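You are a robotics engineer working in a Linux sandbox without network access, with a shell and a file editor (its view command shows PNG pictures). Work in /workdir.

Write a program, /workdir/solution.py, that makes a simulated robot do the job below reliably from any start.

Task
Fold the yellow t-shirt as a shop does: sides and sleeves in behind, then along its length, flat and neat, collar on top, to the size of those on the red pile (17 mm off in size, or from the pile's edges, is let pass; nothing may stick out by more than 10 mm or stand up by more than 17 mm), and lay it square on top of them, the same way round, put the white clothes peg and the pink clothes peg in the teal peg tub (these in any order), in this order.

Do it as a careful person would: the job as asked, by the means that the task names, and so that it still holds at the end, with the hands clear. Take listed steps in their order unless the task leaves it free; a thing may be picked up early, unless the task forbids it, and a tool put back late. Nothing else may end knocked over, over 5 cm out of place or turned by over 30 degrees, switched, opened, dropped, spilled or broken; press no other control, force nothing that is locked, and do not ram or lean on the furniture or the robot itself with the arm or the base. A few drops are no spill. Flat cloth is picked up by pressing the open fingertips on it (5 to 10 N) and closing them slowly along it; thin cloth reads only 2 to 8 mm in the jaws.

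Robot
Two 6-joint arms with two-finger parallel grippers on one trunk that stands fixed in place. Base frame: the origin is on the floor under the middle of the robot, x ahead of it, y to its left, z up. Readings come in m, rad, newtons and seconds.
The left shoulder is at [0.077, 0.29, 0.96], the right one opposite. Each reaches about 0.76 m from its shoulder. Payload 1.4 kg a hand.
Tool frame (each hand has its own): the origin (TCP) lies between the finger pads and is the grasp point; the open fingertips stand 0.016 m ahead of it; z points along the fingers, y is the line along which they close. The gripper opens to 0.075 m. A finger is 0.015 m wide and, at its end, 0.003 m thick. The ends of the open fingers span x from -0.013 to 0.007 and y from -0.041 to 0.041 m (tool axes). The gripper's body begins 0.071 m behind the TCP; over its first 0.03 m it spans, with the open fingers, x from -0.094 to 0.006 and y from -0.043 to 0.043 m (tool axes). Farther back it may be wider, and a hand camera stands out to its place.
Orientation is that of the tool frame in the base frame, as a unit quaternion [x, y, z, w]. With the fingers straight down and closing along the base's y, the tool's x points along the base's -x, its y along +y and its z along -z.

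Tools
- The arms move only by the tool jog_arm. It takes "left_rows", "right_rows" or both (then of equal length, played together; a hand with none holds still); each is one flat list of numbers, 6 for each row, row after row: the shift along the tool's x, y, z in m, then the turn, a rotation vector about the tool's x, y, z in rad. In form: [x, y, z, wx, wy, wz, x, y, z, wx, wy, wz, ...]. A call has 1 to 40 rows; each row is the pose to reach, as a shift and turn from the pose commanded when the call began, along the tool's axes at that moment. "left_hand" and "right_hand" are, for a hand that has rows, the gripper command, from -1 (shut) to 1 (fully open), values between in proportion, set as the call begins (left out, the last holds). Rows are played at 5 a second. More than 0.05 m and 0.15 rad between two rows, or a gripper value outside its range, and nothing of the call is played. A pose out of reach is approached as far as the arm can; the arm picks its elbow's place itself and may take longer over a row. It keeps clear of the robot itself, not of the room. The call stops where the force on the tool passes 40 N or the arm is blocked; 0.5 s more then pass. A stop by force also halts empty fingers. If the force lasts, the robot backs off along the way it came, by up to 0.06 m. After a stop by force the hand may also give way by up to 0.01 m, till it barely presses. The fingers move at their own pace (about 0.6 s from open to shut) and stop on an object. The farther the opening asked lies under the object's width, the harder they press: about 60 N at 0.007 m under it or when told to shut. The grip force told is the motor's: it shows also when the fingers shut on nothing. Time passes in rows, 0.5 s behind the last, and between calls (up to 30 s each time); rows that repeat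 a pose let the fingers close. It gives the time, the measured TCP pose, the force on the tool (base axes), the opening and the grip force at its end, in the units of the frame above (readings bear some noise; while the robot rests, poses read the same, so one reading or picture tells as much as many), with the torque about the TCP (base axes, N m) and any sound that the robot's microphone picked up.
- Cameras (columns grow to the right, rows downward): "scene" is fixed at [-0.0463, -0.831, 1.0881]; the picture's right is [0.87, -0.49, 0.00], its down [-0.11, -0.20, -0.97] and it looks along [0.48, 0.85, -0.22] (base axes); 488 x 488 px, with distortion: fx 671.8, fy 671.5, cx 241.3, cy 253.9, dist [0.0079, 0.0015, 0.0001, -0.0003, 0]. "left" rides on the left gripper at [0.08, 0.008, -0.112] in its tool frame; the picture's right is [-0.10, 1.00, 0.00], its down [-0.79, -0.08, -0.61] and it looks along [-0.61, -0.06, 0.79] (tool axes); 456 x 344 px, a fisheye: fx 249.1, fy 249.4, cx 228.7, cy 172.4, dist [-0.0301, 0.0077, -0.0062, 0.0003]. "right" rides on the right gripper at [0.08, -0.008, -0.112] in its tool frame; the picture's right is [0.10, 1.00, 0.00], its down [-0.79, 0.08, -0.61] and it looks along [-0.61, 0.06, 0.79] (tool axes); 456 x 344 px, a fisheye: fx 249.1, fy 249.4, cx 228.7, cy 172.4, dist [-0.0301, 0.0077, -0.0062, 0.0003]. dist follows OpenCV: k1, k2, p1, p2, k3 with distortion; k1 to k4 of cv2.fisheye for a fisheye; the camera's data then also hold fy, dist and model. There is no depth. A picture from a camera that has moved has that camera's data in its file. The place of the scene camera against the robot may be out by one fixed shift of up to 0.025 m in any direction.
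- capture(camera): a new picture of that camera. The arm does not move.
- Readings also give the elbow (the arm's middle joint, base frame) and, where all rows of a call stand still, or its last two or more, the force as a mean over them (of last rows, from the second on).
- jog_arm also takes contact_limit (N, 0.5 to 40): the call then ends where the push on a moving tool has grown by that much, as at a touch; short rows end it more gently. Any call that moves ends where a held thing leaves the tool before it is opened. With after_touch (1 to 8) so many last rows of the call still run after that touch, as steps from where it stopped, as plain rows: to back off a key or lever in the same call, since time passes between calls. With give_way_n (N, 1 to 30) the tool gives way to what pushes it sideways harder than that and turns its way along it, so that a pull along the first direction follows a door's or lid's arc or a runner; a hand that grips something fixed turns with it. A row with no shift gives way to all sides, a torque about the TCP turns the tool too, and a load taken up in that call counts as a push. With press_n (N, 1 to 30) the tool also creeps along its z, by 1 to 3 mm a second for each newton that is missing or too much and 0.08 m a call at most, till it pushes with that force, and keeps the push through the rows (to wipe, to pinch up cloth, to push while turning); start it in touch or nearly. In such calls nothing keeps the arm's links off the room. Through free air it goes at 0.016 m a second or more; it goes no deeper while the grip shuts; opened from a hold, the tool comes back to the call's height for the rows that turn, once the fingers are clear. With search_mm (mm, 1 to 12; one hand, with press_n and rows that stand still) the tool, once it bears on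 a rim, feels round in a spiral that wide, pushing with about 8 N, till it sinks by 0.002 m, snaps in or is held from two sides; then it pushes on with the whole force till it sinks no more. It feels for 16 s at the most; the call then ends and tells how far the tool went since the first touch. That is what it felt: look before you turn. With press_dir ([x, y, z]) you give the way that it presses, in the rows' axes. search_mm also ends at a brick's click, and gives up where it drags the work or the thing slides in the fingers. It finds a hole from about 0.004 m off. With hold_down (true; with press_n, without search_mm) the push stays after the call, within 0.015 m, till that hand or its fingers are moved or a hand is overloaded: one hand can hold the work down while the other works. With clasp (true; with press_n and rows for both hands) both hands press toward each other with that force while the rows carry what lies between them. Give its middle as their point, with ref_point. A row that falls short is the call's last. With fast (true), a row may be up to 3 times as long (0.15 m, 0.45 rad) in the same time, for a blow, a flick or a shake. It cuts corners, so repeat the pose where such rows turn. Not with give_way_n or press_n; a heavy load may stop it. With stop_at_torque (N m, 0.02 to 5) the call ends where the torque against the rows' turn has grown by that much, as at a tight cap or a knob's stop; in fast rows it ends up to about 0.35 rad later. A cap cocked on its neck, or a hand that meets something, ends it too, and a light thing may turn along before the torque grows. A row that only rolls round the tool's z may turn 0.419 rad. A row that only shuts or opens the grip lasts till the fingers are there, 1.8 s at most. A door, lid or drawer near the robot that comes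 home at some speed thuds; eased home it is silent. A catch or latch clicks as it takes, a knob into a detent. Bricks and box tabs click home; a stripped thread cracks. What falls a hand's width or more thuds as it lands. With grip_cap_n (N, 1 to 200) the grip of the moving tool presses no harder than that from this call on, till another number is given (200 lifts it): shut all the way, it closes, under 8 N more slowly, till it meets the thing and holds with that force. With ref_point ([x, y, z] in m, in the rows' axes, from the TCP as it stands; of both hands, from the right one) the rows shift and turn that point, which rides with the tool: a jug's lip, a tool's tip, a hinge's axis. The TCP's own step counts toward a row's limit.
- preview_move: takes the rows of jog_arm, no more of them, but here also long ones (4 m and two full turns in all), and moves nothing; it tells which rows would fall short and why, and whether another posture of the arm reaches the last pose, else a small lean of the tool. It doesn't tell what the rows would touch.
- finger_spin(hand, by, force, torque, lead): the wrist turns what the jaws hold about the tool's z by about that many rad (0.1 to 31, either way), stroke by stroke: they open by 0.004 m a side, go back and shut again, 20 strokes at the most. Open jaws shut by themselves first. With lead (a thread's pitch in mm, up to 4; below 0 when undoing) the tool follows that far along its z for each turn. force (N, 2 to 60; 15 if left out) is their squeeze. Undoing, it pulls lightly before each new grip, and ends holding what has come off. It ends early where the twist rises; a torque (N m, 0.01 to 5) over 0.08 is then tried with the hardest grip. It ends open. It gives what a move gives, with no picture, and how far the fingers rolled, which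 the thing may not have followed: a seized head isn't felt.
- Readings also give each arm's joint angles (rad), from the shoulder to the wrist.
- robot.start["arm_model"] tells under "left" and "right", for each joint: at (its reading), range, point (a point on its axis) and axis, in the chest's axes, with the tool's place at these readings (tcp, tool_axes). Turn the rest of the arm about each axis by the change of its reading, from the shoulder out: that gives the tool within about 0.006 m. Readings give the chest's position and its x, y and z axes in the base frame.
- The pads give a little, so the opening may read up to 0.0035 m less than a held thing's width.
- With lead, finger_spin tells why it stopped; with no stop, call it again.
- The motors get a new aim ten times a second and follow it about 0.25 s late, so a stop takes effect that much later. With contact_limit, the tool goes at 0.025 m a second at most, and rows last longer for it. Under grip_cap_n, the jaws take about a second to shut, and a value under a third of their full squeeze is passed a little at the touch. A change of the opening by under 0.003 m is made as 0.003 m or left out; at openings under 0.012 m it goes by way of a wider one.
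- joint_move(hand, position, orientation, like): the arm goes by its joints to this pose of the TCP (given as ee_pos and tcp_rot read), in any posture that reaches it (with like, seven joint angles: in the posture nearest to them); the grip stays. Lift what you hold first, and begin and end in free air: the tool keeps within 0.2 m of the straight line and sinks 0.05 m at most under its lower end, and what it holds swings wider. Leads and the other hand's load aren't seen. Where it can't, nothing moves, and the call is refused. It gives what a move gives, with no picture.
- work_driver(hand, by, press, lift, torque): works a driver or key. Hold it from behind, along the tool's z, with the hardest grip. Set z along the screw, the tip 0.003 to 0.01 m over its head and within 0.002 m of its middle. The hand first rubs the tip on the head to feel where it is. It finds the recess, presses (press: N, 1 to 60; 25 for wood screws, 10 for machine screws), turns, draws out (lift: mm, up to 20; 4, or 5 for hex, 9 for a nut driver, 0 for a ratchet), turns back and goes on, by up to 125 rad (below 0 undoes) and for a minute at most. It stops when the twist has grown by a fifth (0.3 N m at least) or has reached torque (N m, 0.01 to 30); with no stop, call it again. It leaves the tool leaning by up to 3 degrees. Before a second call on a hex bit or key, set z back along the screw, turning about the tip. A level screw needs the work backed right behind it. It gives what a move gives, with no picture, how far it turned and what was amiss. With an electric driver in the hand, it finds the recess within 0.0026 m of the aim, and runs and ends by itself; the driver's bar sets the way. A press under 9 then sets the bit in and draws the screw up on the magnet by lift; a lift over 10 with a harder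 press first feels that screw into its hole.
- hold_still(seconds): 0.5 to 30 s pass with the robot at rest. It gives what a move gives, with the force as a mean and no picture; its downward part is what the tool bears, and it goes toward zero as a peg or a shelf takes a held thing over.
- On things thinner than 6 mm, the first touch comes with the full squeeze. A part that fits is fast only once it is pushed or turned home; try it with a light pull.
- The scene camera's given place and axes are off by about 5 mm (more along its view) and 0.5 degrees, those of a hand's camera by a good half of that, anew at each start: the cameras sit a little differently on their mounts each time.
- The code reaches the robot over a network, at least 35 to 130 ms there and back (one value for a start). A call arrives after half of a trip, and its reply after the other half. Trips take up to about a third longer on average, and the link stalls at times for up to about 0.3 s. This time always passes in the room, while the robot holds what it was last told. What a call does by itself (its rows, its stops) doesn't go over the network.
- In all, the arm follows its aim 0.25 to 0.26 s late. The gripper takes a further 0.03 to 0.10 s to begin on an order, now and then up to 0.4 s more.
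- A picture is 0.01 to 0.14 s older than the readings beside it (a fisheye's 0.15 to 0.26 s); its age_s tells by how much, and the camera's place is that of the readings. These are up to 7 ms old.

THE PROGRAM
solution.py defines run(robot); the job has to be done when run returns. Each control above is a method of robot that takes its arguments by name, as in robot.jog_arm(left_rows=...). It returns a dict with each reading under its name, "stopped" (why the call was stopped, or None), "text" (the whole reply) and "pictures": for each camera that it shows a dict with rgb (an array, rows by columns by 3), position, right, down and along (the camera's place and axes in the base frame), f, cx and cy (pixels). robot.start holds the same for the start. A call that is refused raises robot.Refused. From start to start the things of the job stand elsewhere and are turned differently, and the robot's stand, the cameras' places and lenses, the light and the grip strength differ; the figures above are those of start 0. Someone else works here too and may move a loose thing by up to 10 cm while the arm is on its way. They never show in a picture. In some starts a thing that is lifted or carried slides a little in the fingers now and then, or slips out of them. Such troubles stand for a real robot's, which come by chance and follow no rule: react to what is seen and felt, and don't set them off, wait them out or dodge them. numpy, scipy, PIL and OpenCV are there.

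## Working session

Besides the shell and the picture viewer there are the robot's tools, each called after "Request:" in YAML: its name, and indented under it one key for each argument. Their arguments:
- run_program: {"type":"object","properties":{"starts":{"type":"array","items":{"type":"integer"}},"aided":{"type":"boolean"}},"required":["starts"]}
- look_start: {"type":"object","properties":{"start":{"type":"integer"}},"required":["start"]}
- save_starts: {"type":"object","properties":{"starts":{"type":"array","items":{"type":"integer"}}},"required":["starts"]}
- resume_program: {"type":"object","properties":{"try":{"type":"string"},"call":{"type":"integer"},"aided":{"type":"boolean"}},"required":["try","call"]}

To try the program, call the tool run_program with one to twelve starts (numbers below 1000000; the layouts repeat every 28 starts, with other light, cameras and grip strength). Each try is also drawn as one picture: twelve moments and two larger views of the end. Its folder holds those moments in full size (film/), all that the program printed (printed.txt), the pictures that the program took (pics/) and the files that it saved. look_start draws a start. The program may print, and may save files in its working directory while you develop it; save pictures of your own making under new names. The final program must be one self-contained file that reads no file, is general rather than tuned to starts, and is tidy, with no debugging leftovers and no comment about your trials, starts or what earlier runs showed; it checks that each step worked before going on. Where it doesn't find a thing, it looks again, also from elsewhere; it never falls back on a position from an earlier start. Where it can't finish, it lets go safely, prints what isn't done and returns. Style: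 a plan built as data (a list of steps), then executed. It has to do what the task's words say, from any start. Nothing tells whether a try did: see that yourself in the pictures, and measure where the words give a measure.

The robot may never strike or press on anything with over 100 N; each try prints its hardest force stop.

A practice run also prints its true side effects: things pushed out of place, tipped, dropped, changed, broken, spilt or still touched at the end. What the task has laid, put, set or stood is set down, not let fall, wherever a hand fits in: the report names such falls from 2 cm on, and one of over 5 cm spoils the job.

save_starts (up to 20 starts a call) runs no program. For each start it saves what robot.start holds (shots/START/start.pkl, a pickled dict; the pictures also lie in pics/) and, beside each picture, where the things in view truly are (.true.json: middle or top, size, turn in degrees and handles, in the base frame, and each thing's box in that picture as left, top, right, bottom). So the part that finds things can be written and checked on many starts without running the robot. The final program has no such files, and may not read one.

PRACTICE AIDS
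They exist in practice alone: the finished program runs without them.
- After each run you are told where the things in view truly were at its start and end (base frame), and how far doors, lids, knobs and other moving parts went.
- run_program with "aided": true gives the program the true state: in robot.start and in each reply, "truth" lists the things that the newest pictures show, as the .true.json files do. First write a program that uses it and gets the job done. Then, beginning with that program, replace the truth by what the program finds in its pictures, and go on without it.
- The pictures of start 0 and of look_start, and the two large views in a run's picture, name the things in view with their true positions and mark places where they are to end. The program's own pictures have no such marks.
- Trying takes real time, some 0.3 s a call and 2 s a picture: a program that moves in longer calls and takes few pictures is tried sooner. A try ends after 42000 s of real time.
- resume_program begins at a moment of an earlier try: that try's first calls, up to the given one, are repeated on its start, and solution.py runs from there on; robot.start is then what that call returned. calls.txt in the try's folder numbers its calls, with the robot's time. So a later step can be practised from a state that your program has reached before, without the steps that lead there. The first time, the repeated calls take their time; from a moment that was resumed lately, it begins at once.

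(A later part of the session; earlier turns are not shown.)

```bash
cd /workdir && cat src/i_sight.py src/k_fold.py
```

```text
# ---------------------------------------------------------------- seeing the shirt

FLANKS = {side: SLOPES[side] + SLEEVES[side] + SIDES[side] for side in (1, -1)}
CORNERS = {side: SIDES[side] + HEMS[side] for side in (1, -1)}
RIGHT_ANGLE = Line([(-0.15, 0.0), (0.0, 0.0), (0.0, 0.15)])
OPEN_SHOULDER = COLLAR + SLOPES[-1]
OPEN_HALF = COLLAR + FLANKS[-1] + HEMS[-1]
WHOLE_SHIRT = BODY + SLEEVES[1] + SLEEVES[-1]
PINCH_DEPTH = 0.027


class Grip:
    """Where the inner finger stands on the cloth, the direction in which the outer one closes, and its leeway."""

    def __init__(self, place, closing, twist):
        self.place, self.closing, self.twist = place, closing, twist

    def suited_to(self, arm):
        """The grip crossing the rim as obliquely as this arm needs to reach it."""
        swivel = min(np.linspace(-0.9, 0.9, 13), key=lambda turn: abs(turn) - 40 * min(
            arm.spare_pinch(self.place, self.closing + turn, self.twist) + 0.01, 0))
        inward = PINCH_DEPTH * heading(self.closing)
        return Grip(self.place + (np.cos(swivel) - 1) * inward + np.sin(swivel) / 2 * left_of(inward),
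                    self.closing + swivel, self.twist)


class Sight:
    """The shirt from above: its outline, where the print on its chest shows, and what is `seen` at all."""

    def __init__(self, outline, colours, seen):
        self.outline, self.seen = outline, seen
        inside = ndimage.binary_erosion(outline.mask, iterations=4)
        self.print = outline.grid.all_places()[ndimage.binary_opening(colours.print & inside)]

    def face_up(self, frame):
        return (norm(self.print - frame(0.0, 0.283)) < 0.08).sum() * self.outline.grid.cell**2 > 1.5e-4

    def pose(self):
        """The frame in which the flat shirt explains most of the outline."""
        patterns = (BODY, *FLANKS.values(), CORNERS[1] + CORNERS[-1])
        frames = [frame for pattern in patterns for frame in self.outline.find(pattern, 5)]
        return max(frames, key=lambda frame: self.shows(WHOLE_SHIRT, frame))

    def shows(self, pattern, frame):
        return self.outline.agreement(pattern, frame, 0.008)

    def edge_grip(self, index, twist, depth=PINCH_DEPTH):
        """A grip across the rim at one of its points."""
        points = self.outline.points
        along = points[(index + 7) % len(points)] - points[index - 7]
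        inward = left_of(unit(along))
        return Grip(points[index] + depth * inward, angle_of(inward), twist)

    def grip_near(self, place, twist):
        return self.edge_grip(norm(self.outline.points - place).argmin(), twist)

    def hem_grip(self, frame, side):
        """A grip at this corner of the hem; None if the rim has no corner thereabouts."""
        points = frame.local(self.outline.points) * [side, 1]
        off = norm(points - (HALF_BODY, 0.0))
        index = np.where(off < 0.16, points @ (0.7, -1.0), -np.inf).argmax()
        return self.edge_grip(index, 0.8) if off[index] < 0.12 else None

    def open_side(self):
        """The frames that go with the hem's corner and with the shoulder on the side x < 0; None unless both show."""
        yokes = [self.outline.refine(OPEN_SHOULDER, frame, 0.008)
                 for pattern in (OPEN_SHOULDER + SLEEVES[-1], OPEN_HALF) for frame in self.outline.find(pattern, 5)]
        yoke = max(yokes, key=lambda frame: self.shows(OPEN_SHOULDER, frame) + 2 * self.shows(WHOLE_SHIRT, frame))
        for hem in self.outline.find(CORNERS[-1], 16):
            if (min(self.shows(CORNERS[-1], hem), self.shows(OPEN_SHOULDER, yoke)) > 0.72
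                    and abs(wrap(hem.turn - yoke.turn)) < 0.6 and norm(hem(-0.11, 0.25) - yoke(-0.11, 0.25)) < 0.05):
                return hem, yoke
        return None

    def line_grips(self, frames, lines):
        """Grips at the hem and at the shoulder of the open side, so far from the shirt's middle."""
        for frame, line, sign in zip(frames, lines, (1, -1)):
            points = frame.local(self.outline.points)
            edge = (sign * points[abs(points[:, 0] + line) < 0.003, 1]).min()
            yield Grip(frame(-line, sign * (edge + PINCH_DEPTH)), frame.turn + sign * np.pi / 2, 0.3)

    def is_hem_corner(self, place):
        return any(self.shows(RIGHT_ANGLE, frame) > 0.82 and norm(frame.origin - place) < 0.06
                   for frame in self.outline.find(RIGHT_ANGLE))

    def shows_shoulder(self, frame, side):
        return norm(self.outline.points - frame(side * 0.13, 0.398)).min() < 0.035

    def grip_far_from(self, place):
        return self.edge_grip(norm(self.outline.points - place).argmax(), 0.7, 0.03)


class Eyes:
    """Looks for the shirt where it is expected, and farther afield till all of it is seen; views serve till a grasp."""

    def __init__(self, rig, scene):
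        self.rig, self.scene = rig, scene

    def sight(self, views, centre, height):
        grid = Grid(centre, 0.45, 0.0015)
        image, seen = top_view(views, grid, height)
        colours, on_table = Colours(image), self.scene.on_table(grid.all_places())
        mask = ndimage.binary_opening((colours.shirt | colours.print) & seen & on_table, iterations=2)
        return Sight(Outline(mask, grid), colours, seen) if mask.sum() * grid.cell**2 > 0.004 else None

    def look(self, height=0.005):
        centre, views = self.scene.shirt.mean(0), self.scene.shirt_views
        places = np.vstack([centre + (self.scene.shirt[k::1 + k] - centre) * share
                            for k, share in enumerate((1.0, 0.75, 0.5, 0.25))])
        for turn in range(5):
            size = norm(places - places.mean(0)).max()
            if turn or not views:
                views += self.rig.look_at(self.rig.by_distance(places.mean(0))[0], places, 1 + min(int(size / 0.11), 3))
            sight = self.sight(views, centre, height)
            if sight is None:
                places = self.scene.spots(0.07, [0.0]).origin
                continue
            outline, grid = sight.outline, sight.outline.grid
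            whole = np.r_[outline.points, grid.all_places()[::10, ::10][outline.mask[::10, ::10] > 0]]
            cut = whole[~grid.sample(ndimage.binary_erosion(sight.seen, iterations=5), whole)]
            if not len(cut):
                self.scene.shirt = outline.widened(0.03)[::10]
                return sight
            places, centre = disc(cut[len(cut) // 2], 0.1), outline.centre
        raise Trouble("the yellow shirt is not to be seen")


# ---------------------------------------------------------------- folding

STRIP_WIDTH, HEM_WIDTH = 0.176, 0.156
LANDING, DRIFT = {1: 0.315, -1: 0.302}, 0.013
CORNER_PINCH = Grasp(0.046, 7.0, 0.0018, 0.018, scoop=0.023, berth=0.024)
STRIP_AREA = list(itertools.product(np.linspace(-0.14, 0.13, 6), np.linspace(-0.03, 0.47, 10)))


class Strip:
    """The shirt with its sides `folded` in: its frame, at the middle of the hem, and its width along its length."""

    def __init__(self, outline, frame, folded):
        for _ in range(2):
            x, y = frame.local(outline.points).T
            facing = (outline.normals @ frame.axes.T)[:, 0] * (abs(y - 0.2) < 0.18)
            slant, middle = np.mean([np.polyfit(y[side * facing > 0.7], x[side * facing > 0.7] - side * STRIP_WIDTH / 2, 1)
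                                     for side in folded], 0)
            frame = Frame(frame(middle, np.median(y[(abs(x - middle) < 0.07) & (y < 0.2)])), frame.turn - slant)
        self.frame, self.points = frame, frame.local(outline.points)
        x, y = self.points.T
        self.length = y.max()
        self.sides = np.array([[pick(x[abs(y - share * self.length) < 0.015]) for pick in (min, max)]
                               for share in np.linspace(0.08, 0.85, 6)])
        self.widths = np.diff(self.sides)[:, 0]
        self.collar = frame.local(outline.find(COLLAR)[0](HALF_COLLAR[-1]))

    def farthest(self, *outward):
        return self.points[(self.points @ outward).argmax()]


class Folder:
    """Folds the spread shirt."""

    def __init__(self, rig, scene, hands, eyes, spreader):
        self.rig, self.scene, self.hands, self.eyes, self.spreader = rig, scene, hands, eyes, spreader
        self.frame = self.packet = None

    def take(self, options, grasp):
        """Takes hold of the cloth for the first of the ways that can be followed."""
        course = self.hands.plan(options, grasp)
        if course is None:
            raise Trouble("the shirt is out of reach")
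        if not self.hands.take(course):
            raise Miss("the fingers did not get hold of the shirt")
        return course

    def move(self, options, grasp=PINCH):
        course = self.take(options, grasp)
        held = self.hands.follow(course)
        self.hands.set_down(course)
        if not held:
            raise Trouble("the shirt slipped out of the fingers")
        return course

    def strip(self, *folded):
        strip = Strip(self.eyes.look(0.008).outline, self.frame, folded)
        self.frame = self.spreader.strip = strip.frame
        return strip

    def fold_first_side(self):
        """Hangs the shirt by the line of the fold and lays it face down, the side on top."""
        sight = self.eyes.look()
        open_side = sight.open_side()
        grips = open_side and dict(zip(self.rig.arms, sight.line_grips(open_side, (HALF_BODY - HEM_FLAP, FOLD_LINE))))
        if not grips or not self.spreader.hang(grips, FOLDING_LAY):
            raise Trouble("the line of the first fold is out of reach")
        sight = self.eyes.look()
        self.frame = sight.outline.find(OPEN_HALF)[0]
        if sight.shows(OPEN_HALF, self.frame) < 0.65 or sight.face_up(self.frame):
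            raise Trouble("the shirt does not lie flat and face down")
        strip = self.strip(1)
        askew = max(abs(strip.collar[0]), abs(strip.sides[:3] - (0.006 - HALF_BODY, STRIP_WIDTH / 2)).max())
        if askew > 0.022 or strip.farthest(-1.0, 0.1)[0] > -0.21:
            raise Trouble("the first side is not folded neatly")

    def turn_in(self, held, width, closing, rise, shift):
        """Turns the held point over the second fold, on a low arc."""
        frame, goal = self.frame, np.array([STRIP_WIDTH - 2 * width - held[0], held[1] + shift])
        arc = ((0, -0.003, 0.8), (0.03, 0.015, 0.8), (0.3, rise, 0.6), (0.7, rise, 0.3), (1, 0.005 + 0.3 * rise, 0.15))
        stations = [station(frame(held + (goal - held) * share), height, frame.turn + closing * (1 - 2 * share), 0.3,
                            -share, tilt) for share, height, tilt in arc]
        self.move(ways_through({arm: stations}, 0.02) for arm in self.rig.arms)

    def fold_second_side(self):
        self.turn_in(self.strip(1).farthest(-1.0, -1.0) + (0.024, 0.012), HEM_WIDTH, 0.0, 0.035, 0.0)

    def fold_second_sleeve(self):
        self.turn_in(self.strip(1).farthest(-1.0, 0.1) + (0.027, 0.0), STRIP_WIDTH, 0.6, 0.07, 0.012)
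        self.scene.shirt = self.frame(STRIP_AREA)
        if abs(self.strip(-1, 1).widths - STRIP_WIDTH).max() > 0.028:
            raise Trouble("the second side is not folded neatly")

    @staticmethod
    def collar_ways(strip, near, far, tow):
        frame, stations = strip.frame, {}
        for arm, side, edge in zip((far, near), (-1, 1), strip.sides[-1]):
            x = edge - side * 0.023
            top = strip.points[abs(strip.points[:, 0] - x) < 0.004, 1].max() - PINCH_DEPTH
            end = tow + LANDING[side] - top
            arc = ((top, -0.003, 1, 0, 0.8), (top + 0.015, 0.02, 1, 0, 0.8), (top + tow - 0.01, 0.07, 1, 0, 0.8),
                   (top + tow - 0.04, 0.09, 0.6, 0, 0.8), (tow + 0.235, 0.09, -0.4, -0.3, 0.8),
                   (end + 0.07, 0.07, -1, -0.7, 0.5), (end, 0.02, -1, -1.0, 0.25))
            stations[arm] = [station(frame(x + DRIFT * max(-askew, 0), y), height, frame.turn - ALONG - 0.7 * side * askew,
                                     0.25, lean, tilt) for y, height, askew, lean, tilt in arc]
        return ways_through(stations, np.array([20, 22, 20, 25, 25, 18]) / 1000)

    def fold_length(self):
        """Draws the strip straight by its shoulders and turns them over onto the hem."""
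        strip, frame = self.strip(-1, 1), self.frame
        options = (self.collar_ways(strip, near, near.partner, tow) for near in self.rig.arms[::-1]
                   for tow in np.arange(0.11, 0.38, 0.02) if near.spare_reach(frame(0.08, tow - 0.04), 0.03) > 0.03)
        course = self.move(options, CORNER_PINCH)
        self.spreader.strip = None
        shoulders = np.mean([way.places[-1, :2] for way in course.ways], 0)
        self.measure(Frame(shoulders + 0.06 * frame.up, frame.turn + np.pi), 0.0)

    def measure(self, expected, height):
        self.scene.shirt = disc(expected.origin, 0.19)
        self.packet = Packet(self.eyes.look(height + 0.015).outline, expected.turn)
        if abs(self.packet.size - FOLDED).max() > 0.025:
            raise Trouble("the folded shirt is not of the pile's size")
        return self.packet
```

```bash
cd /workdir && cat src/l_stack.py src/y_plan.py src/h_hands.py
```

```text
# ---------------------------------------------------------------- onto the pile

WEDGE = Grasp(0.072, 1.5, 0.004, 0.05, slide=0.078)
WEDGE_HEIGHT, WEDGE_LEAN, WEDGE_INSET = 0.036, 1.35, np.array([-0.028, 0.052])
TRAIL, TRAIL_LENGTH, TWIST_GAIN = -0.8, 0.2, 6.0
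SQUARE = np.array([(-0.5, -0.5), (0.5, -0.5), (0.5, 0.5), (-0.5, 0.5)])


class Haul:
    """The way on which the packet, held at `hold` and trailing behind it like a cart, comes to lie square on the pile.

    The fingers point `entry` to the left of the packet's width, and at first by `twist` more.
    """

    def __init__(self, scene, arm, frame, hold, entry, twist=0.0):
        self.scene, self.arm, self.hold, self.entry, self.twist = scene, arm, hold, entry, twist
        self.start = Frame(frame(hold), frame.turn)
        self.distance = norm(scene.pile(hold) - frame(hold)) + 0.001
        tries = [least_squares(self.faults, [self.distance, 0, swerve, 0, 0, 0], x_scale=[0.1, 0.3, 1, 1, 1, 1], max_nfev=40,
                               bounds=([0, -0.6] + [-1.25] * 4, [1.5, 0.6] + [1.25] * 4)) for swerve in (0.0, 0.9)]
        best = min(tries, key=lambda result: result.cost)
        self.cost, self.length, (self.places, self.turns, self.pointings) = best.cost, best.x[0], self.trace(best.x)

    def trace(self, controls):
        """From its length, the hand's twist and the steering: the hold's places, the packet's turns, the hand's turns."""
        shares = np.linspace(0, 1, 25)
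        steps = controls[0] * np.diff(shares, prepend=0)
        twists = np.interp(shares, (0, 0.25, 0.8, 1), (self.twist, controls[1], controls[1], controls[1] / 3))
        twists = self.twist + (twists - self.twist) * min(self.distance / 0.08, 1)
        steering = np.interp(shares, np.linspace(0, 1, 4), controls[2:])
        turns = self.start.turn + np.cumsum(steps * (np.sin(steering) / TRAIL_LENGTH + TWIST_GAIN * twists))
        places = self.start.origin + np.cumsum((steps * heading(turns + TRAIL + steering)).T, 0)
        return places, turns, turns + self.entry + twists

    def faults(self, controls):
        places, turns, pointings = self.trace(controls)
        corners = np.array([Frame(places, turns)(corner - self.hold) for corner in SQUARE * FOLDED])
        room = self.scene.room(corners.reshape(-1, 2), "pile").reshape(4, -1)
        return np.r_[(corners[:, -1] - self.scene.pile(SQUARE * FOLDED)).ravel() / 0.006,
                     controls / [0.3, 0.15, 1.2, 1.0, 1.0, 0.9], np.diff(controls[2:]) / 1.5,
                     np.maximum(self.arm.distance(places - 0.18 * heading(pointings).T) - 0.56, 0) / 0.015,
                     np.minimum(room - np.minimum(room[:, :1], 0.01), 0).min(0) / 0.03]

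    def ways(self, short=0.0):
        """The way of the hand till `short` before its end."""
        along = np.r_[0, np.cumsum(norm(np.diff(self.places, axis=0)))]
        gaps = np.minimum.accumulate(self.scene.things["pile"].gap(self.places))
        heights = np.interp(gaps, (0.05, 0.11), (PILE_HEIGHT, 0.0))
        heights *= np.interp(along[-1] - along, (0.12, 0.22), (1.0, 1.33))
        heights = np.minimum(heights, along + PILE_HEIGHT * (gaps[0] < 0.0 or self.distance < 0.15))
        count = max((along <= along[-1] - short + 1e-6).sum(), 2)
        self.expected = Frame(Frame(self.places, self.turns)[count - 1](-self.hold), self.turns[count - 1])
        return ways_through({self.arm: [station(place, WEDGE_HEIGHT + height, pointing, 0.1, WEDGE_LEAN, 0.1) for
                                        place, height, pointing in zip(self.places[:count], heights, self.pointings)]}, 0.015)


class Stacker:
    """Takes the right corner of the fold between level fingers and draws the packet over the table and onto the pile."""

    def __init__(self, rig, scene, hands, eyes, folder):
        self.rig, self.scene, self.hands, self.eyes, self.folder = rig, scene, hands, eyes, folder

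    def watch(self, arm, hold, expected):
        """Where the held packet lies, by those parts of its rim that the other hand's camera sees far from the hold."""
        views = self.rig.look_at(arm.partner, expected(disc(-0.25 * hold, 0.13)), 1)
        sight = self.eyes.sight(views, expected.origin, PILE_HEIGHT + 0.014)
        if sight is None:
            return expected
        outline, packet = sight.outline, self.folder.packet
        rim = packet.outline.part(norm(packet.outline.points - packet.frame(hold)) > 0.11, packet.frame)
        fits = [outline.refine(rim, Frame(Frame(expected(hold), turn)(-hold), turn), 0.04, 0.01)
                for turn in expected.turn + np.array([0.0, -0.25, 0.25])]
        frame = max(fits, key=lambda fit: outline.agreement(rim, fit, 0.01))
        return frame if outline.agreement(rim, frame, 0.01) > 0.45 and norm(frame(hold) - expected(hold)) < 0.045 else expected

    def draw(self, arm, frame):
        """Goes in ever shorter legs, each planned anew from where the packet is seen to be."""
        entry = wrap(angle_of(arm.aimed_pose()[1][:, 2]) - frame.turn)
        for short in (0.085, 0.045, 0.02, 0.008, 0.0):
            place, tool = arm.aimed_pose()
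            hold = frame.local(place[:2])
            haul = Haul(self.scene, arm, frame, hold, entry, wrap(angle_of(tool[:, 2]) - entry - frame.turn))
            if haul.length < short + 0.004:
                continue
            course = Course(haul.ways(short), self.scene.blocks())
            if course.fault > 12 or not self.hands.follow(course):
                raise Trouble("the folded shirt could not be drawn onto the pile")
            if short:
                frame = self.watch(arm, hold, haul.expected)
                entry -= np.clip(frame.turn - haul.expected.turn, -0.2, 0.2) * (short > 0.04)

    def stack(self):
        self.scene.find_pile()
        packet = self.folder.measure(self.folder.packet.frame, 0.0)
        hold = packet.size * SQUARE[1] + WEDGE_INSET
        hauls = [Haul(self.scene, arm, packet.frame, hold, ALONG + askew)
                 for askew in (0.15, -0.1, -0.35) for arm in self.rig.arms]
        hauls.sort(key=lambda haul: haul.cost - 4 * haul.entry + 3 * haul.arm.sign)
        course = self.folder.take((haul.ways() for haul in hauls), WEDGE)
        arm = course.arms[0]
        try:
            self.draw(arm, packet.frame)
        finally:
            self.hands.let_go([arm], WEDGE.release, WEDGE.slide)
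        self.check(self.folder.measure(self.scene.pile, PILE_HEIGHT))

    def check(self, packet):
        rim = self.scene.pile.local(packet.outline.points)
        if abs(np.r_[rim.max(0), -rim.min(0)] - np.tile(FOLDED / 2, 2)).max() > 0.017:
            raise Trouble("the folded shirt does not lie square on the pile")


# ---------------------------------------------------------------- the plan

MOST_FRESH_STARTS, MOST_MISSES = 8, 2


class Step:
    """One step of the plan. If it fails and `again` names an earlier step, the plan goes on from there."""

    def __init__(self, name, action, *arguments, again=None):
        self.name, self.action, self.arguments, self.again = name, action, arguments, again


def make_plan(rig):
    scene = Scene(rig)
    hands, eyes = Hands(rig, scene), Eyes(rig, scene)
    pegs = Pegs(rig, scene, hands)
    spreader = Spreader(rig, scene, hands, eyes)
    folder = Folder(rig, scene, hands, eyes, spreader)
    stacker = Stacker(rig, scene, hands, eyes, folder)
    spread = "spread the shirt"
    return [Step("find the things", scene.explore),
            *(Step(f"move the {peg} aside", pegs.clear_away, peg) for peg in PEGS),
            Step(spread, spreader.spread),
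            Step("fold in the first side", folder.fold_first_side, again=spread),
            Step("fold in the second side", folder.fold_second_side, again=spread),
            Step("fold in the second sleeve", folder.fold_second_sleeve, again=spread),
            Step("fold it along its length", folder.fold_length, again=spread),
            Step("lay it on the pile", stacker.stack, again=spread),
            *(Step(f"put the {peg} in the tub", pegs.put_in_tub, peg) for peg in PEGS)]


def execute(plan):
    """Does the steps in their order; gives those that are not done."""
    names, index, fresh_starts, misses = [step.name for step in plan], 0, 0, 0
    while index < len(plan):
        step = plan[index]
        try:
            step.action(*step.arguments)
            index, misses = index + 1, 0
        except Trouble as trouble:
            print(f"{step.name}: {trouble}")
            if isinstance(trouble, Miss) and misses < MOST_MISSES:
                misses += 1
            elif step.again and fresh_starts < MOST_FRESH_STARTS:
                index, fresh_starts, misses = names.index(step.again), fresh_starts + 1, 0
            else:
                break
    return names[index:]


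def run(robot):
    rig = Rig(robot)
    left_undone = execute(make_plan(rig))
    for arm in rig.arms:
        rig.rest(arm)
    print("Not done: " + ", ".join(left_undone) if left_undone else "Done.")
# ---------------------------------------------------------------- taking hold and letting go

HOLDS_CLOTH = 0.0008
PINCH = Grasp(0.036, 7.0, HOLDS_CLOTH, 0.018, scoop=0.018, berth=0.028)


def worry(margin, scale=0.02):
    """A cost that is 1 with no margin left and fades as the margin grows."""
    return np.logaddexp(0, -margin / scale)**2 / np.log(2)**2


def station(place, height, closing, twist, lean=0.0, tilt=0.8):
    return (*place, height, closing, twist, lean, tilt)


def ways_through(stations, step):
    """Ways through stations (x, y, height, closing, twist, lean, tilt); all hands pass their n-th station together."""
    stations = {arm: np.array(rows, float) for arm, rows in stations.items()}
    lengths = np.max([norm(np.diff(rows * [1, 1, 1, 0.06, 0, 0.08, 0], axis=0)) for rows in stations.values()], 0)
    along = np.r_[0, np.cumsum((lengths + 1e-6) / step)]
    marks = np.linspace(0, along[-1], int(np.ceil(along[-1])) + 1)
    ways = {}
    for arm, rows in stations.items():
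        x, y, height, closing, twist, lean, tilt = (np.interp(marks, along, column) for column in rows.T)
        ways[arm] = Way(np.c_[x, y, TABLE + height], closing, twist, lean, tilt)
    return ways


class Hands:
    """Pinches, carries and lets go."""

    def __init__(self, rig, scene):
        self.rig, self.scene = rig, scene

    def plan(self, options, grasp=PINCH, but=None):
        """The course for the first of these sets of ways that the arms can follow, or None."""
        self.rig.rest(*self.rig.arms)
        for ways in options:
            course = Course(ways, self.scene.blocks(but), grasp)
            if course.sound and self.rig.allows(course.tracks):
                return course
        return None

    def take(self, course):
        """Sets the open fingertips down, presses and shuts them; True if each hand then holds enough."""
        rig, arms, grasp = self.rig, course.arms, course.grasp
        self.scene.shirt_views = []
        slide = np.linspace(TOUCH_ROW, OPEN_ROW, 1 + round(grasp.slide / 0.008))
        descent = np.r_[TRANSIT_ROWS + 1:OPEN_ROW, TOUCH_ROW, slide]
        pushes = grasp.force * np.r_[np.zeros(len(HOVER_HEIGHTS)), 0.4, np.ones(len(slide))]
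        press = 0.0 if grasp.slide else grasp.force
        if (rig.play(course.part(np.r_[:TRANSIT_ROWS + 1]), dict.fromkeys(arms, grasp.opening))
                and rig.play(course.part(descent), push=pushes)
                and rig.play(course.part([OPEN_ROW + 0.5]), dict.fromkeys(arms, grasp.opening / 2), press)
                and rig.play(course.part([HOLD_ROW] * 2), dict.fromkeys(arms, 0.0), press)
                and min(arm.width for arm in arms) >= grasp.least):
            for arm in arms:
                arm.holding = True
            return True
        self.let_go(arms, grasp.opening, grasp.slide)
        return False

    def advance(self, course, row):
        """Plays the course forward or backward to this row; False if the robot broke off."""
        rows = np.linspace(course.row, row, abs(row - course.row) + 1).round().astype(int)
        arrived = len(rows) == 1 or self.rig.play(course.part(rows[1:]))
        off = sum(norm(track - arm.read) for arm, track in course.part(rows).items())
        course.row = row if arrived else rows[off.argmin()]
        return arrived

    def follow(self, course, row=-1):
        """Goes on along the course as long as all hands hold; True if they still do at this row."""
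        for _ in range(3):
            arrived = self.advance(course, row % course.length)
            if min(arm.width for arm in course.arms) < HOLDS_CLOTH:
                break
            if arrived:
                return True
        return False

    def set_down(self, course):
        """Takes whatever is still held to the end of the course, and lets go there."""
        any(self.advance(course, course.length - 1) for _ in range(3))
        self.let_go(course.arms, course.grasp.release, course.grasp.slide)

    def let_go(self, arms, opening, slide=0.0):
        """Opens the fingers and draws them out, level by `slide`, along themselves, up and apart, till they are empty."""
        for _ in range(3):
            ways = {}
            for arm in arms:
                arm.holding, (p, tool) = False, arm.aimed_pose()
                level = p - np.outer(np.r_[0, 0, 0.015:slide:0.015], unit(tool[:, 2] * [1, 1, 0]))
                away = level[-1] - np.outer([0.006, 0.02, 0.04, 0.05, 0.05], tool[:, 2]) * (0.4 if slide else 1.0)
                away += np.c_[np.zeros(5), np.multiply([0, 0, 0, 0.02, 0.06], arm.sign * (len(arms) - 1)),
                              [0, 0.002, 0.015, 0.05, 0.07]]
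                ways[arm] = Way.like(np.r_[level, away], tool, np.r_[[0.001] * len(level), 0.002, 0.003, 0.005, 0.01, 0.015])
            self.rig.play(Course(ways, self.scene.blocks(*PEGS)).tracks, dict.fromkeys(arms, opening))
            for arm in arms:
                if not arm.in_step:
                    self.rig.recover(arm)
            self.rig.grip(dict.fromkeys(arms, 0.0), 2)
            arms, opening, slide = [arm for arm in arms if arm.width > HOLDS_CLOTH], 0.05, 0.0
            if not arms:
                return
```

```bash
cd /workdir && cat dev/mock.py && cat dev/spyshirt.py dev/spyon.py dev/build.sh dev/st.sh
```

```text
# dry run of the planning with ideal cloth: python3 dev/mock.py layouts...
exec(open('/workdir/dev/off.py').read())
import time
exec(open('/workdir/dev/why.py').read())
def play(s,tracks,jaws=None,push=0.,settle=0):
    for a,t in tracks.items(): a.aim=a.read=a.command=np.array(t[-1]); a.in_step=True; a.width=.007
    return True
Rig.grip=lambda s,j,*a: [setattr(x,'width',0) for x in j]
Rig.play=play; Rig.allows=lambda s,t: True
LOG=[]
_c=Course.__init__
def ci(s,*a):
    _c(s,*a)
    if s.grasp: LOG.append(''.join(a.side[0] for a in s.arms)+('%.0f'%s.fault if s.sound else '!(%s)'%why(s))); Course.last=s
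Course.__init__=ci
HALF=[(0,0),(.159,0),(.159,.258),*CUFF,(.21,.343),(.173,.373),SHOULDER_END]+HALF_COLLAR
FULL=np.array(HALF+mirrored(HALF)); RECT=np.array([(-.094,-.115),(.094,-.115),(.094,.095),(.05,.115),(-.05,.115),(-.094,.095)])
def sight_of(P,up=None):
    g=Grid(P.mean(0),.4,.0015); m=cv2.fillPoly(np.zeros((g.size,g.size),np.uint8),[g.pixels(P).round().astype(np.int32)],1)
    s=Sight.__new__(Sight); s.outline=Outline(m,g); s.print=np.zeros((0,2)) if up is None else np.tile(up,(1000,1)); return s
def report(n):
    print(n,' '.join(LOG[:2]+LOG[2:][-1:]),end=' | '); LOG.clear()
def fr(f): return '(%.2f %.2f %.0f)'%(*f.origin,np.degrees(wrap(f.turn)))
def draw(P,col): cv2.polylines(IM,[G.pixels(P).round().astype(np.int32)],True,col)
def to_packet(n):
    global sc,rig,l,r,hands,eyes,sp,fo,IM,G
    sc=scene_of(n); rig=sc.rig; l,r=rig.arms; hands=Hands(rig,sc); eyes=Eyes(rig,sc); sp=Spreader(rig,sc,hands,eyes); fo=Folder(rig,sc,hands,eyes,sp)
    for p in PEGS: sc.things.pop(p,None)
    G=Grid((.45,.2),.62,.0035); IM=draw_scene(sc,G); cv2.putText(IM,str(n),(5,20),0,.7,(255,255,255),2)
    sp.hang({l:Grip(sc.shirt.mean(0),0,1)},one_hand_lay('left')); report('R'+fr(sp.laid)); f=sp.laid
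    sp.hang({r:Grip(f(-.02,0),f.turn,.7),l:Grip(f(-.47,0),f.turn,.7)},diagonal_lay(.47)); report('C'+fr(sp.laid)); f=sp.laid
    sp.hang({r:Grip(f(-.28,.09),f.turn+.8,.8),l:Grip(f(-.28,.38),f.turn-.8,.8)},hem_lay(.29)); report('M'+fr(sp.laid)); m=sp.laid
    sp.hang({r:Grip(m(-.37,.12),m.turn-.3,.4),l:Grip(m(-.02,.14),m.turn-2.3,.8)},side_lay((.125,.388),(.149,.01),.15,BEFORE_FOLDING)); report('N')
    sp.hang({r:Grip(f(-.28,.23),f.turn+.5,.4),l:Grip(f(0,.47),f.turn,.8)},side_lay((.125,.388),(.149,.01),.15,BEFORE_FOLDING)); report('D'+fr(sp.laid)); f=sp.laid
    f0=f; draw(f0(FULL),(0,255,255))
    shapes=iter([lambda:f0(FULL)]+[lambda:sp.laid(FULL.clip(-1,[.093,1]))]*4+[lambda:sp.laid(FULL.clip([-.09,-1],[.093,1]))]*2)
    eyes.look=lambda *a: sight_of(next(shapes)())
    def measure(e,h): fo.sight=sight_of(e(RECT)); fo.packet=Packet(fo.sight.outline,e.turn); draw(e(RECT),(255,255,255))
    fo.measure=measure
    fo.fold_first_side(); draw(sp.laid(FULL.clip(-1,[.093,1])),(255,255,0)); report('F'+fr(sp.laid)); fo.fold_second_side(); fo.fold_second_sleeve(); report('G'); fo.fold_length(); report('H'+fr(fo.packet.frame))
    pickle.dump((fo.packet.frame.origin,fo.packet.frame.turn),open('/workdir/dev/scene/p%d.pk'%n,'wb'))
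if __name__=='__main__':
  IMS=[]
  for n in map(int,sys.argv[1:]):
    t=time.time(); print('\n',n,end=': ')
    try: to_packet(n)
    except Trouble as e: report('TROUBLE '+str(e))
    print('%.0fs'%(time.time()-t),end=''); IMS.append(IM)
  save('tmp',tile(IMS,4))
STORE = []; WALL = 2300; LAST = [None]
def keys(sc):
    T = SPY.truth
    if 'yellow t-shirt' not in T: return None
    if 'folded red t-shirt' not in T: return None
    if 'shift' not in vars(SPY):
        SPY.turn = np.mean([a.error[0] for a in sc.rig.arms]); SPY.shift = sc.pile.origin - rot_z(SPY.turn)[:2, :2] @ np.array(T['folded red t-shirt']['centre'][:2])
    t = T['yellow t-shirt']; return np.array(t['own_corners'] + [t['neck'], t['centre']]) @ rot_z(SPY.turn).T + np.r_[SPY.shift, -TABLE]
_tv = top_view
def top_view(views, grid, height):
    r = _tv(views, grid, height); top_view.last = (views, grid, height, r[0]); return r
NOTE = ['']
def _look(eyes, sight, *a):
    if LAST[0] is top_view.last[0][0].rgb: return
    LAST[0] = top_view.last[0][0].rgb
    if time.time() - SPY.t0 > WALL and NOTE[0] in ('end', 'ends', 'middle', 'side', 'hem'): raise KeyboardInterrupt
    views, g, h, img = top_view.last; K = keys(eyes.scene); img = img.copy(); o = sight.outline
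    STORE.append(dict(views=pack(views), K=K, c=o.centre, h=h, note=NOTE[0], truth=dict(SPY.truth))); pickle.dump(STORE, open('looks.pkl', 'wb')); n = len(STORE)
    text = '%d/%d %s' % (START, n, NOTE[0])
    if K is not None:
        for i, k in enumerate(K[:5]):
            u = tuple(g.pixels(k).astype(int)); cv2.circle(img, u, 2, (255, 0, 0), -1); cv2.putText(img, 'hHsSn'[i], u, 0, .6, (255, 0, 0), 1)
        text += ' h%.0f' % (1000 * (SPY.truth['yellow t-shirt']['top_z'] - TABLE))
    mid = g.pixels((o.points.min(0) + o.points.max(0)) / 2); half = 190 if np.ptp(o.points, axis=0).max() > .33 else 120
    img = cv2.resize(cv2.getRectSubPix(img.clip(0, 255).astype(np.uint8), (2 * half, 2 * half), tuple(mid.tolist())), (380, 380), interpolation=cv2.INTER_CUBIC)
    cv2.putText(img, text, (5, 20), 0, .7, (255, 255, 255), 2); save('look%02d' % n, img); L('look', n, NOTE[0], round(o.area, 3), o.centre, text.split()[-1])
    if NOTE[0] in ('its_length', 'the_pile'):
        for cam in ('scene',): save('side%02d' % n, np.array(SPY.capture(camera=cam)['pictures'][cam]['rgb']))
        y, r = (SPY.truth.get(t) for t in ('yellow t-shirt', 'folded red t-shirt'))
        if y and r:
            f = Frame(r['centre'][:2], np.radians(r['yaw'])); f = Frame(f.origin, eyes.scene.pile.turn + wrap(f.turn - eyes.scene.pile.turn, np.pi))
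            L('  truth', (f.local(np.array(y['corners'] + [y['neck'], y['centre']])[:, :2]) * 1000).round().astype(int).tolist())
watch(Eyes, 'look', _look)
watch(Sight, 'pose', lambda s, f: L('  pose', f.origin, round(f.turn % 6.283, 2), 'up' * bool(s.face_up(f)), [round(s.shows(p, f), 2).item() for p in (COLLAR, FLANKS[1], FLANKS[-1], BODY)]))
_moves = Spreader.moves
def _m(s, *a):
    for m in _moves(s, *a): NOTE[0] = m[0]; L(' try', m[0], *[g.place for g in m[1].values()]); yield m
Spreader.moves = _m
watch(Lay, 'ways', lambda s, r, g, f, *a: L('  lay', f.origin, round(float(f.turn), 2)))
watch(Strip, '__init__', lambda s, r, *a: L('  strip', (s.sides.T * 1000).round().astype(int).tolist(), s.length, 'collar', s.collar, 'hem', s.farthest(-1, -1), 'tip', s.farthest(-1, .1), s.frame.origin, s.frame.turn))
watch(Packet, '__init__', lambda s, r, *a: L('  packet', s.size, s.frame.origin, s.frame.turn))
def MM(v): return (np.array(v) * 1000).round().astype(int).tolist()
_check = Stacker.check
def check(s, p):
    P = s.scene.pile; rim = P.local(p.outline.points); L('  RESULT', MM(p.size), MM(P.local(p.frame.origin)), round(wrap(p.frame.turn - P.turn), 3), 'over r,c,l,f', MM(np.r_[rim.max(0), -rim.min(0)] - np.tile(FOLDED / 2, 2))); return _check(s, p)
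Stacker.check = check
watch(Eyes, 'sight', lambda s, r, *a: setattr(Eyes, 'last', r))
watch(Stacker, 'watch', lambda s, f, a, *o: (Eyes.last and _look(s.eyes, Eyes.last)) or L(f is not o[-1],'  seen', MM(s.scene.pile.local(f.origin)), round(wrap(f.turn - s.scene.pile.turn), 3), 'hold', MM(f.local(a.aimed_pose()[0][:2])), 'hand', MM(s.scene.pile.local(a.aimed_pose()[0][:2])), round(wrap(angle_of(a.pose()[1][:, 2]) - s.scene.pile.turn - ALONG), 3)))
def _haul(h, r, short=0.):
    P = h.scene.pile; L('  haul', h.arm.side[0], round(h.entry - ALONG, 2), 'cost %.1f' % h.cost, 'from', MM(P.local(h.places[0])), round(wrap(h.turns[0] - P.turn), 2), 'tw', (h.pointings - h.turns - h.entry)[[0, 12]].round(2), 'expect', MM(P.local(h.expected.origin)), round(wrap(h.expected.turn - P.turn), 3), 'end', MM(P.local(h.places[-1])), round(wrap(h.turns[-1] - P.turn), 3))
    w = r[h.arm]; STORE[-1]['haul'] = dict(places=P.local(w.places[:, :2]), point=w.closing - P.turn, turn=h.turns[0] - P.turn, entry=h.entry, pile=(P.origin, P.turn))
watch(Haul, 'ways', _haul)
_run, _plan = run, make_plan
def print(*a): L('PRINT', *a)
def make_plan(rig):
    plan = _plan(rig)
    for st in plan:
        def act(*a, st=st, f=st.action):
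            L('STEP', st.name); NOTE[0] = '_'.join(st.name.split()[-2:]); f(*a)
            if f.__name__ in ('explore', 'clear_away'): keep_scene(getattr(f.__self__, 'scene', f.__self__))
        st.action = act
    return plan
def run(robot):
    global SPY
    SPY = Spy(robot)
    try: _run(SPY)
    except KeyboardInterrupt: L('PRINT wall')
    except Exception: L('CRASH', traceback.format_exc()[-900:]); builtins.print('CRASH')
SPY = None
# why(course): which constraint is worst
def why(c):
    q=np.hstack([t+np.array([a.joint_error(x) for x in t]) for a,t in c.tracks.items()]); m=abs(c.strains(q)[0])
    names=[]
    for a in c.arms: names+=[a.side[0]+':'+n for n in ['px','py','pz']+['gap%d'%i for i in range(1,10)]+['floor']+['j%d'%i for i in range(6)]+['level','lean','elbow']]
    names+=['arm%d'%i for i in range(16)]
    o=np.argsort(-m.max(0))[:3]
    return ' '.join('%s@%d=%.0f'%(names[k],m[:,k].argmax(),m[:,k].max()) for k in o)
def L(*a): SPY.log(*a)
def watch(cls, name, tell):
    old = getattr(cls, name)
    def new(self, *a, **k):
        r = old(self, *a, **k); tell(self, r, *a, **k); return r
    setattr(cls, name, new)
def pack(V): return [(v.arm.side, cv2.imencode('.jpg', v.rgb[..., ::-1], [1, 97, cv2.IMWRITE_JPEG_SAMPLING_FACTOR, cv2.IMWRITE_JPEG_SAMPLING_FACTOR_444])[1], v.position, v.axes, v.shut, v.q, v.way) for v in V]
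def mm(arms): return [round(a.width * 1000, 1) for a in arms]
watch(Course, '__init__', lambda s, r, *a: (s.grasp or not s.sound) and L('  course', ''.join(a.side[0] for a in s.arms), s.length, round(s.cost), round(s.fault, 1), why(s) * bool(s.fault > 3)))
watch(Hands, 'take', lambda s, r, c, *a: L('  pinch', r, mm(c.arms), [((a.pose()[0] - w.places[HOLD_ROW]) * 1000).round().tolist() for a, w in zip(c.arms, c.ways)]))
watch(Hands, 'follow', lambda s, r, c, *a: L('  follow', r, mm(c.arms), [((a.pose()[0] - w.places[-1]) * 1000).round().tolist() for a, w in zip(c.arms, c.ways)]))
_lg = Hands.let_go
def let_go(s, arms, *o): L('  open from', mm(arms)); _lg(s, arms, *o)
Hands.let_go = let_go
watch(Rig, 'recover', lambda s, r, a: L('  RECOVER', a.side))
watch(Scene, 'locate', lambda s, r, n: L('  at', n, r.centre, round(r.turn, 2)))
def keep_scene(sc):
    sv = sc.survey; pickle.dump(dict(errors=[a.error for a in sc.rig.arms], table=sv.table, places=sv.places, heap=sc.shirt.mean(0), pile=(sc.pile.origin, sc.pile.turn), things={k: vars(b) for k, b in sc.things.items()}), open('/workdir/dev/scene/%d.pkl' % START, 'wb'))
def load_scene(sc, n):
    D = pickle.load(open('/workdir/dev/scene/%d.pkl' % n, 'rb')); sc.rig.left.error, sc.rig.right.error = D['errors']; sc.survey.table, sc.survey.places, sc.shirt = D['table'], D['places'], disc(D['heap'], .17)
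    sc.pile = Frame(*D['pile']); sc.things = {k: Block(**b) for k, b in D['things'].items()}
#!/bin/bash
# usage: build.sh extra files ; smoke-tests up to the first robot call
cd /workdir; cat src/[a-y]_*.py dev/hooks.py "$@" > solution.py; mkdir -p /tmp/sm_start0; cd /tmp/sm_start0
python3 - <<'P'
import runpy,pickle
class R:
    start=pickle.load(open('/workdir/shots/0/start.pkl','rb')); Refused=KeyError
    def __getattr__(s,n): print('smoke ok',n); raise SystemExit
runpy.run_path('/workdir/solution.py')['run'](R())
print(open('log.txt').read()[-900:])
P
#!/bin/bash
# one line per start of a run
cd /workdir; date; for r in $(ls -d runs/$1_* | sort -V); do echo "${r#*start}: $(grep -oP '\] look \d+ \K\S+' $r/log.txt | tr '\n' ' ')| $(grep -E 'PRINT|CRASH|Error' $r/log.txt | grep -v 'Not done' | cut -d' ' -f3- | cut -c1-90 | tr '\n' ';') stops $(grep -c '!!' $r/log.txt) $(tail -n1 $r/log.txt | cut -d' ' -f1)"; done
```

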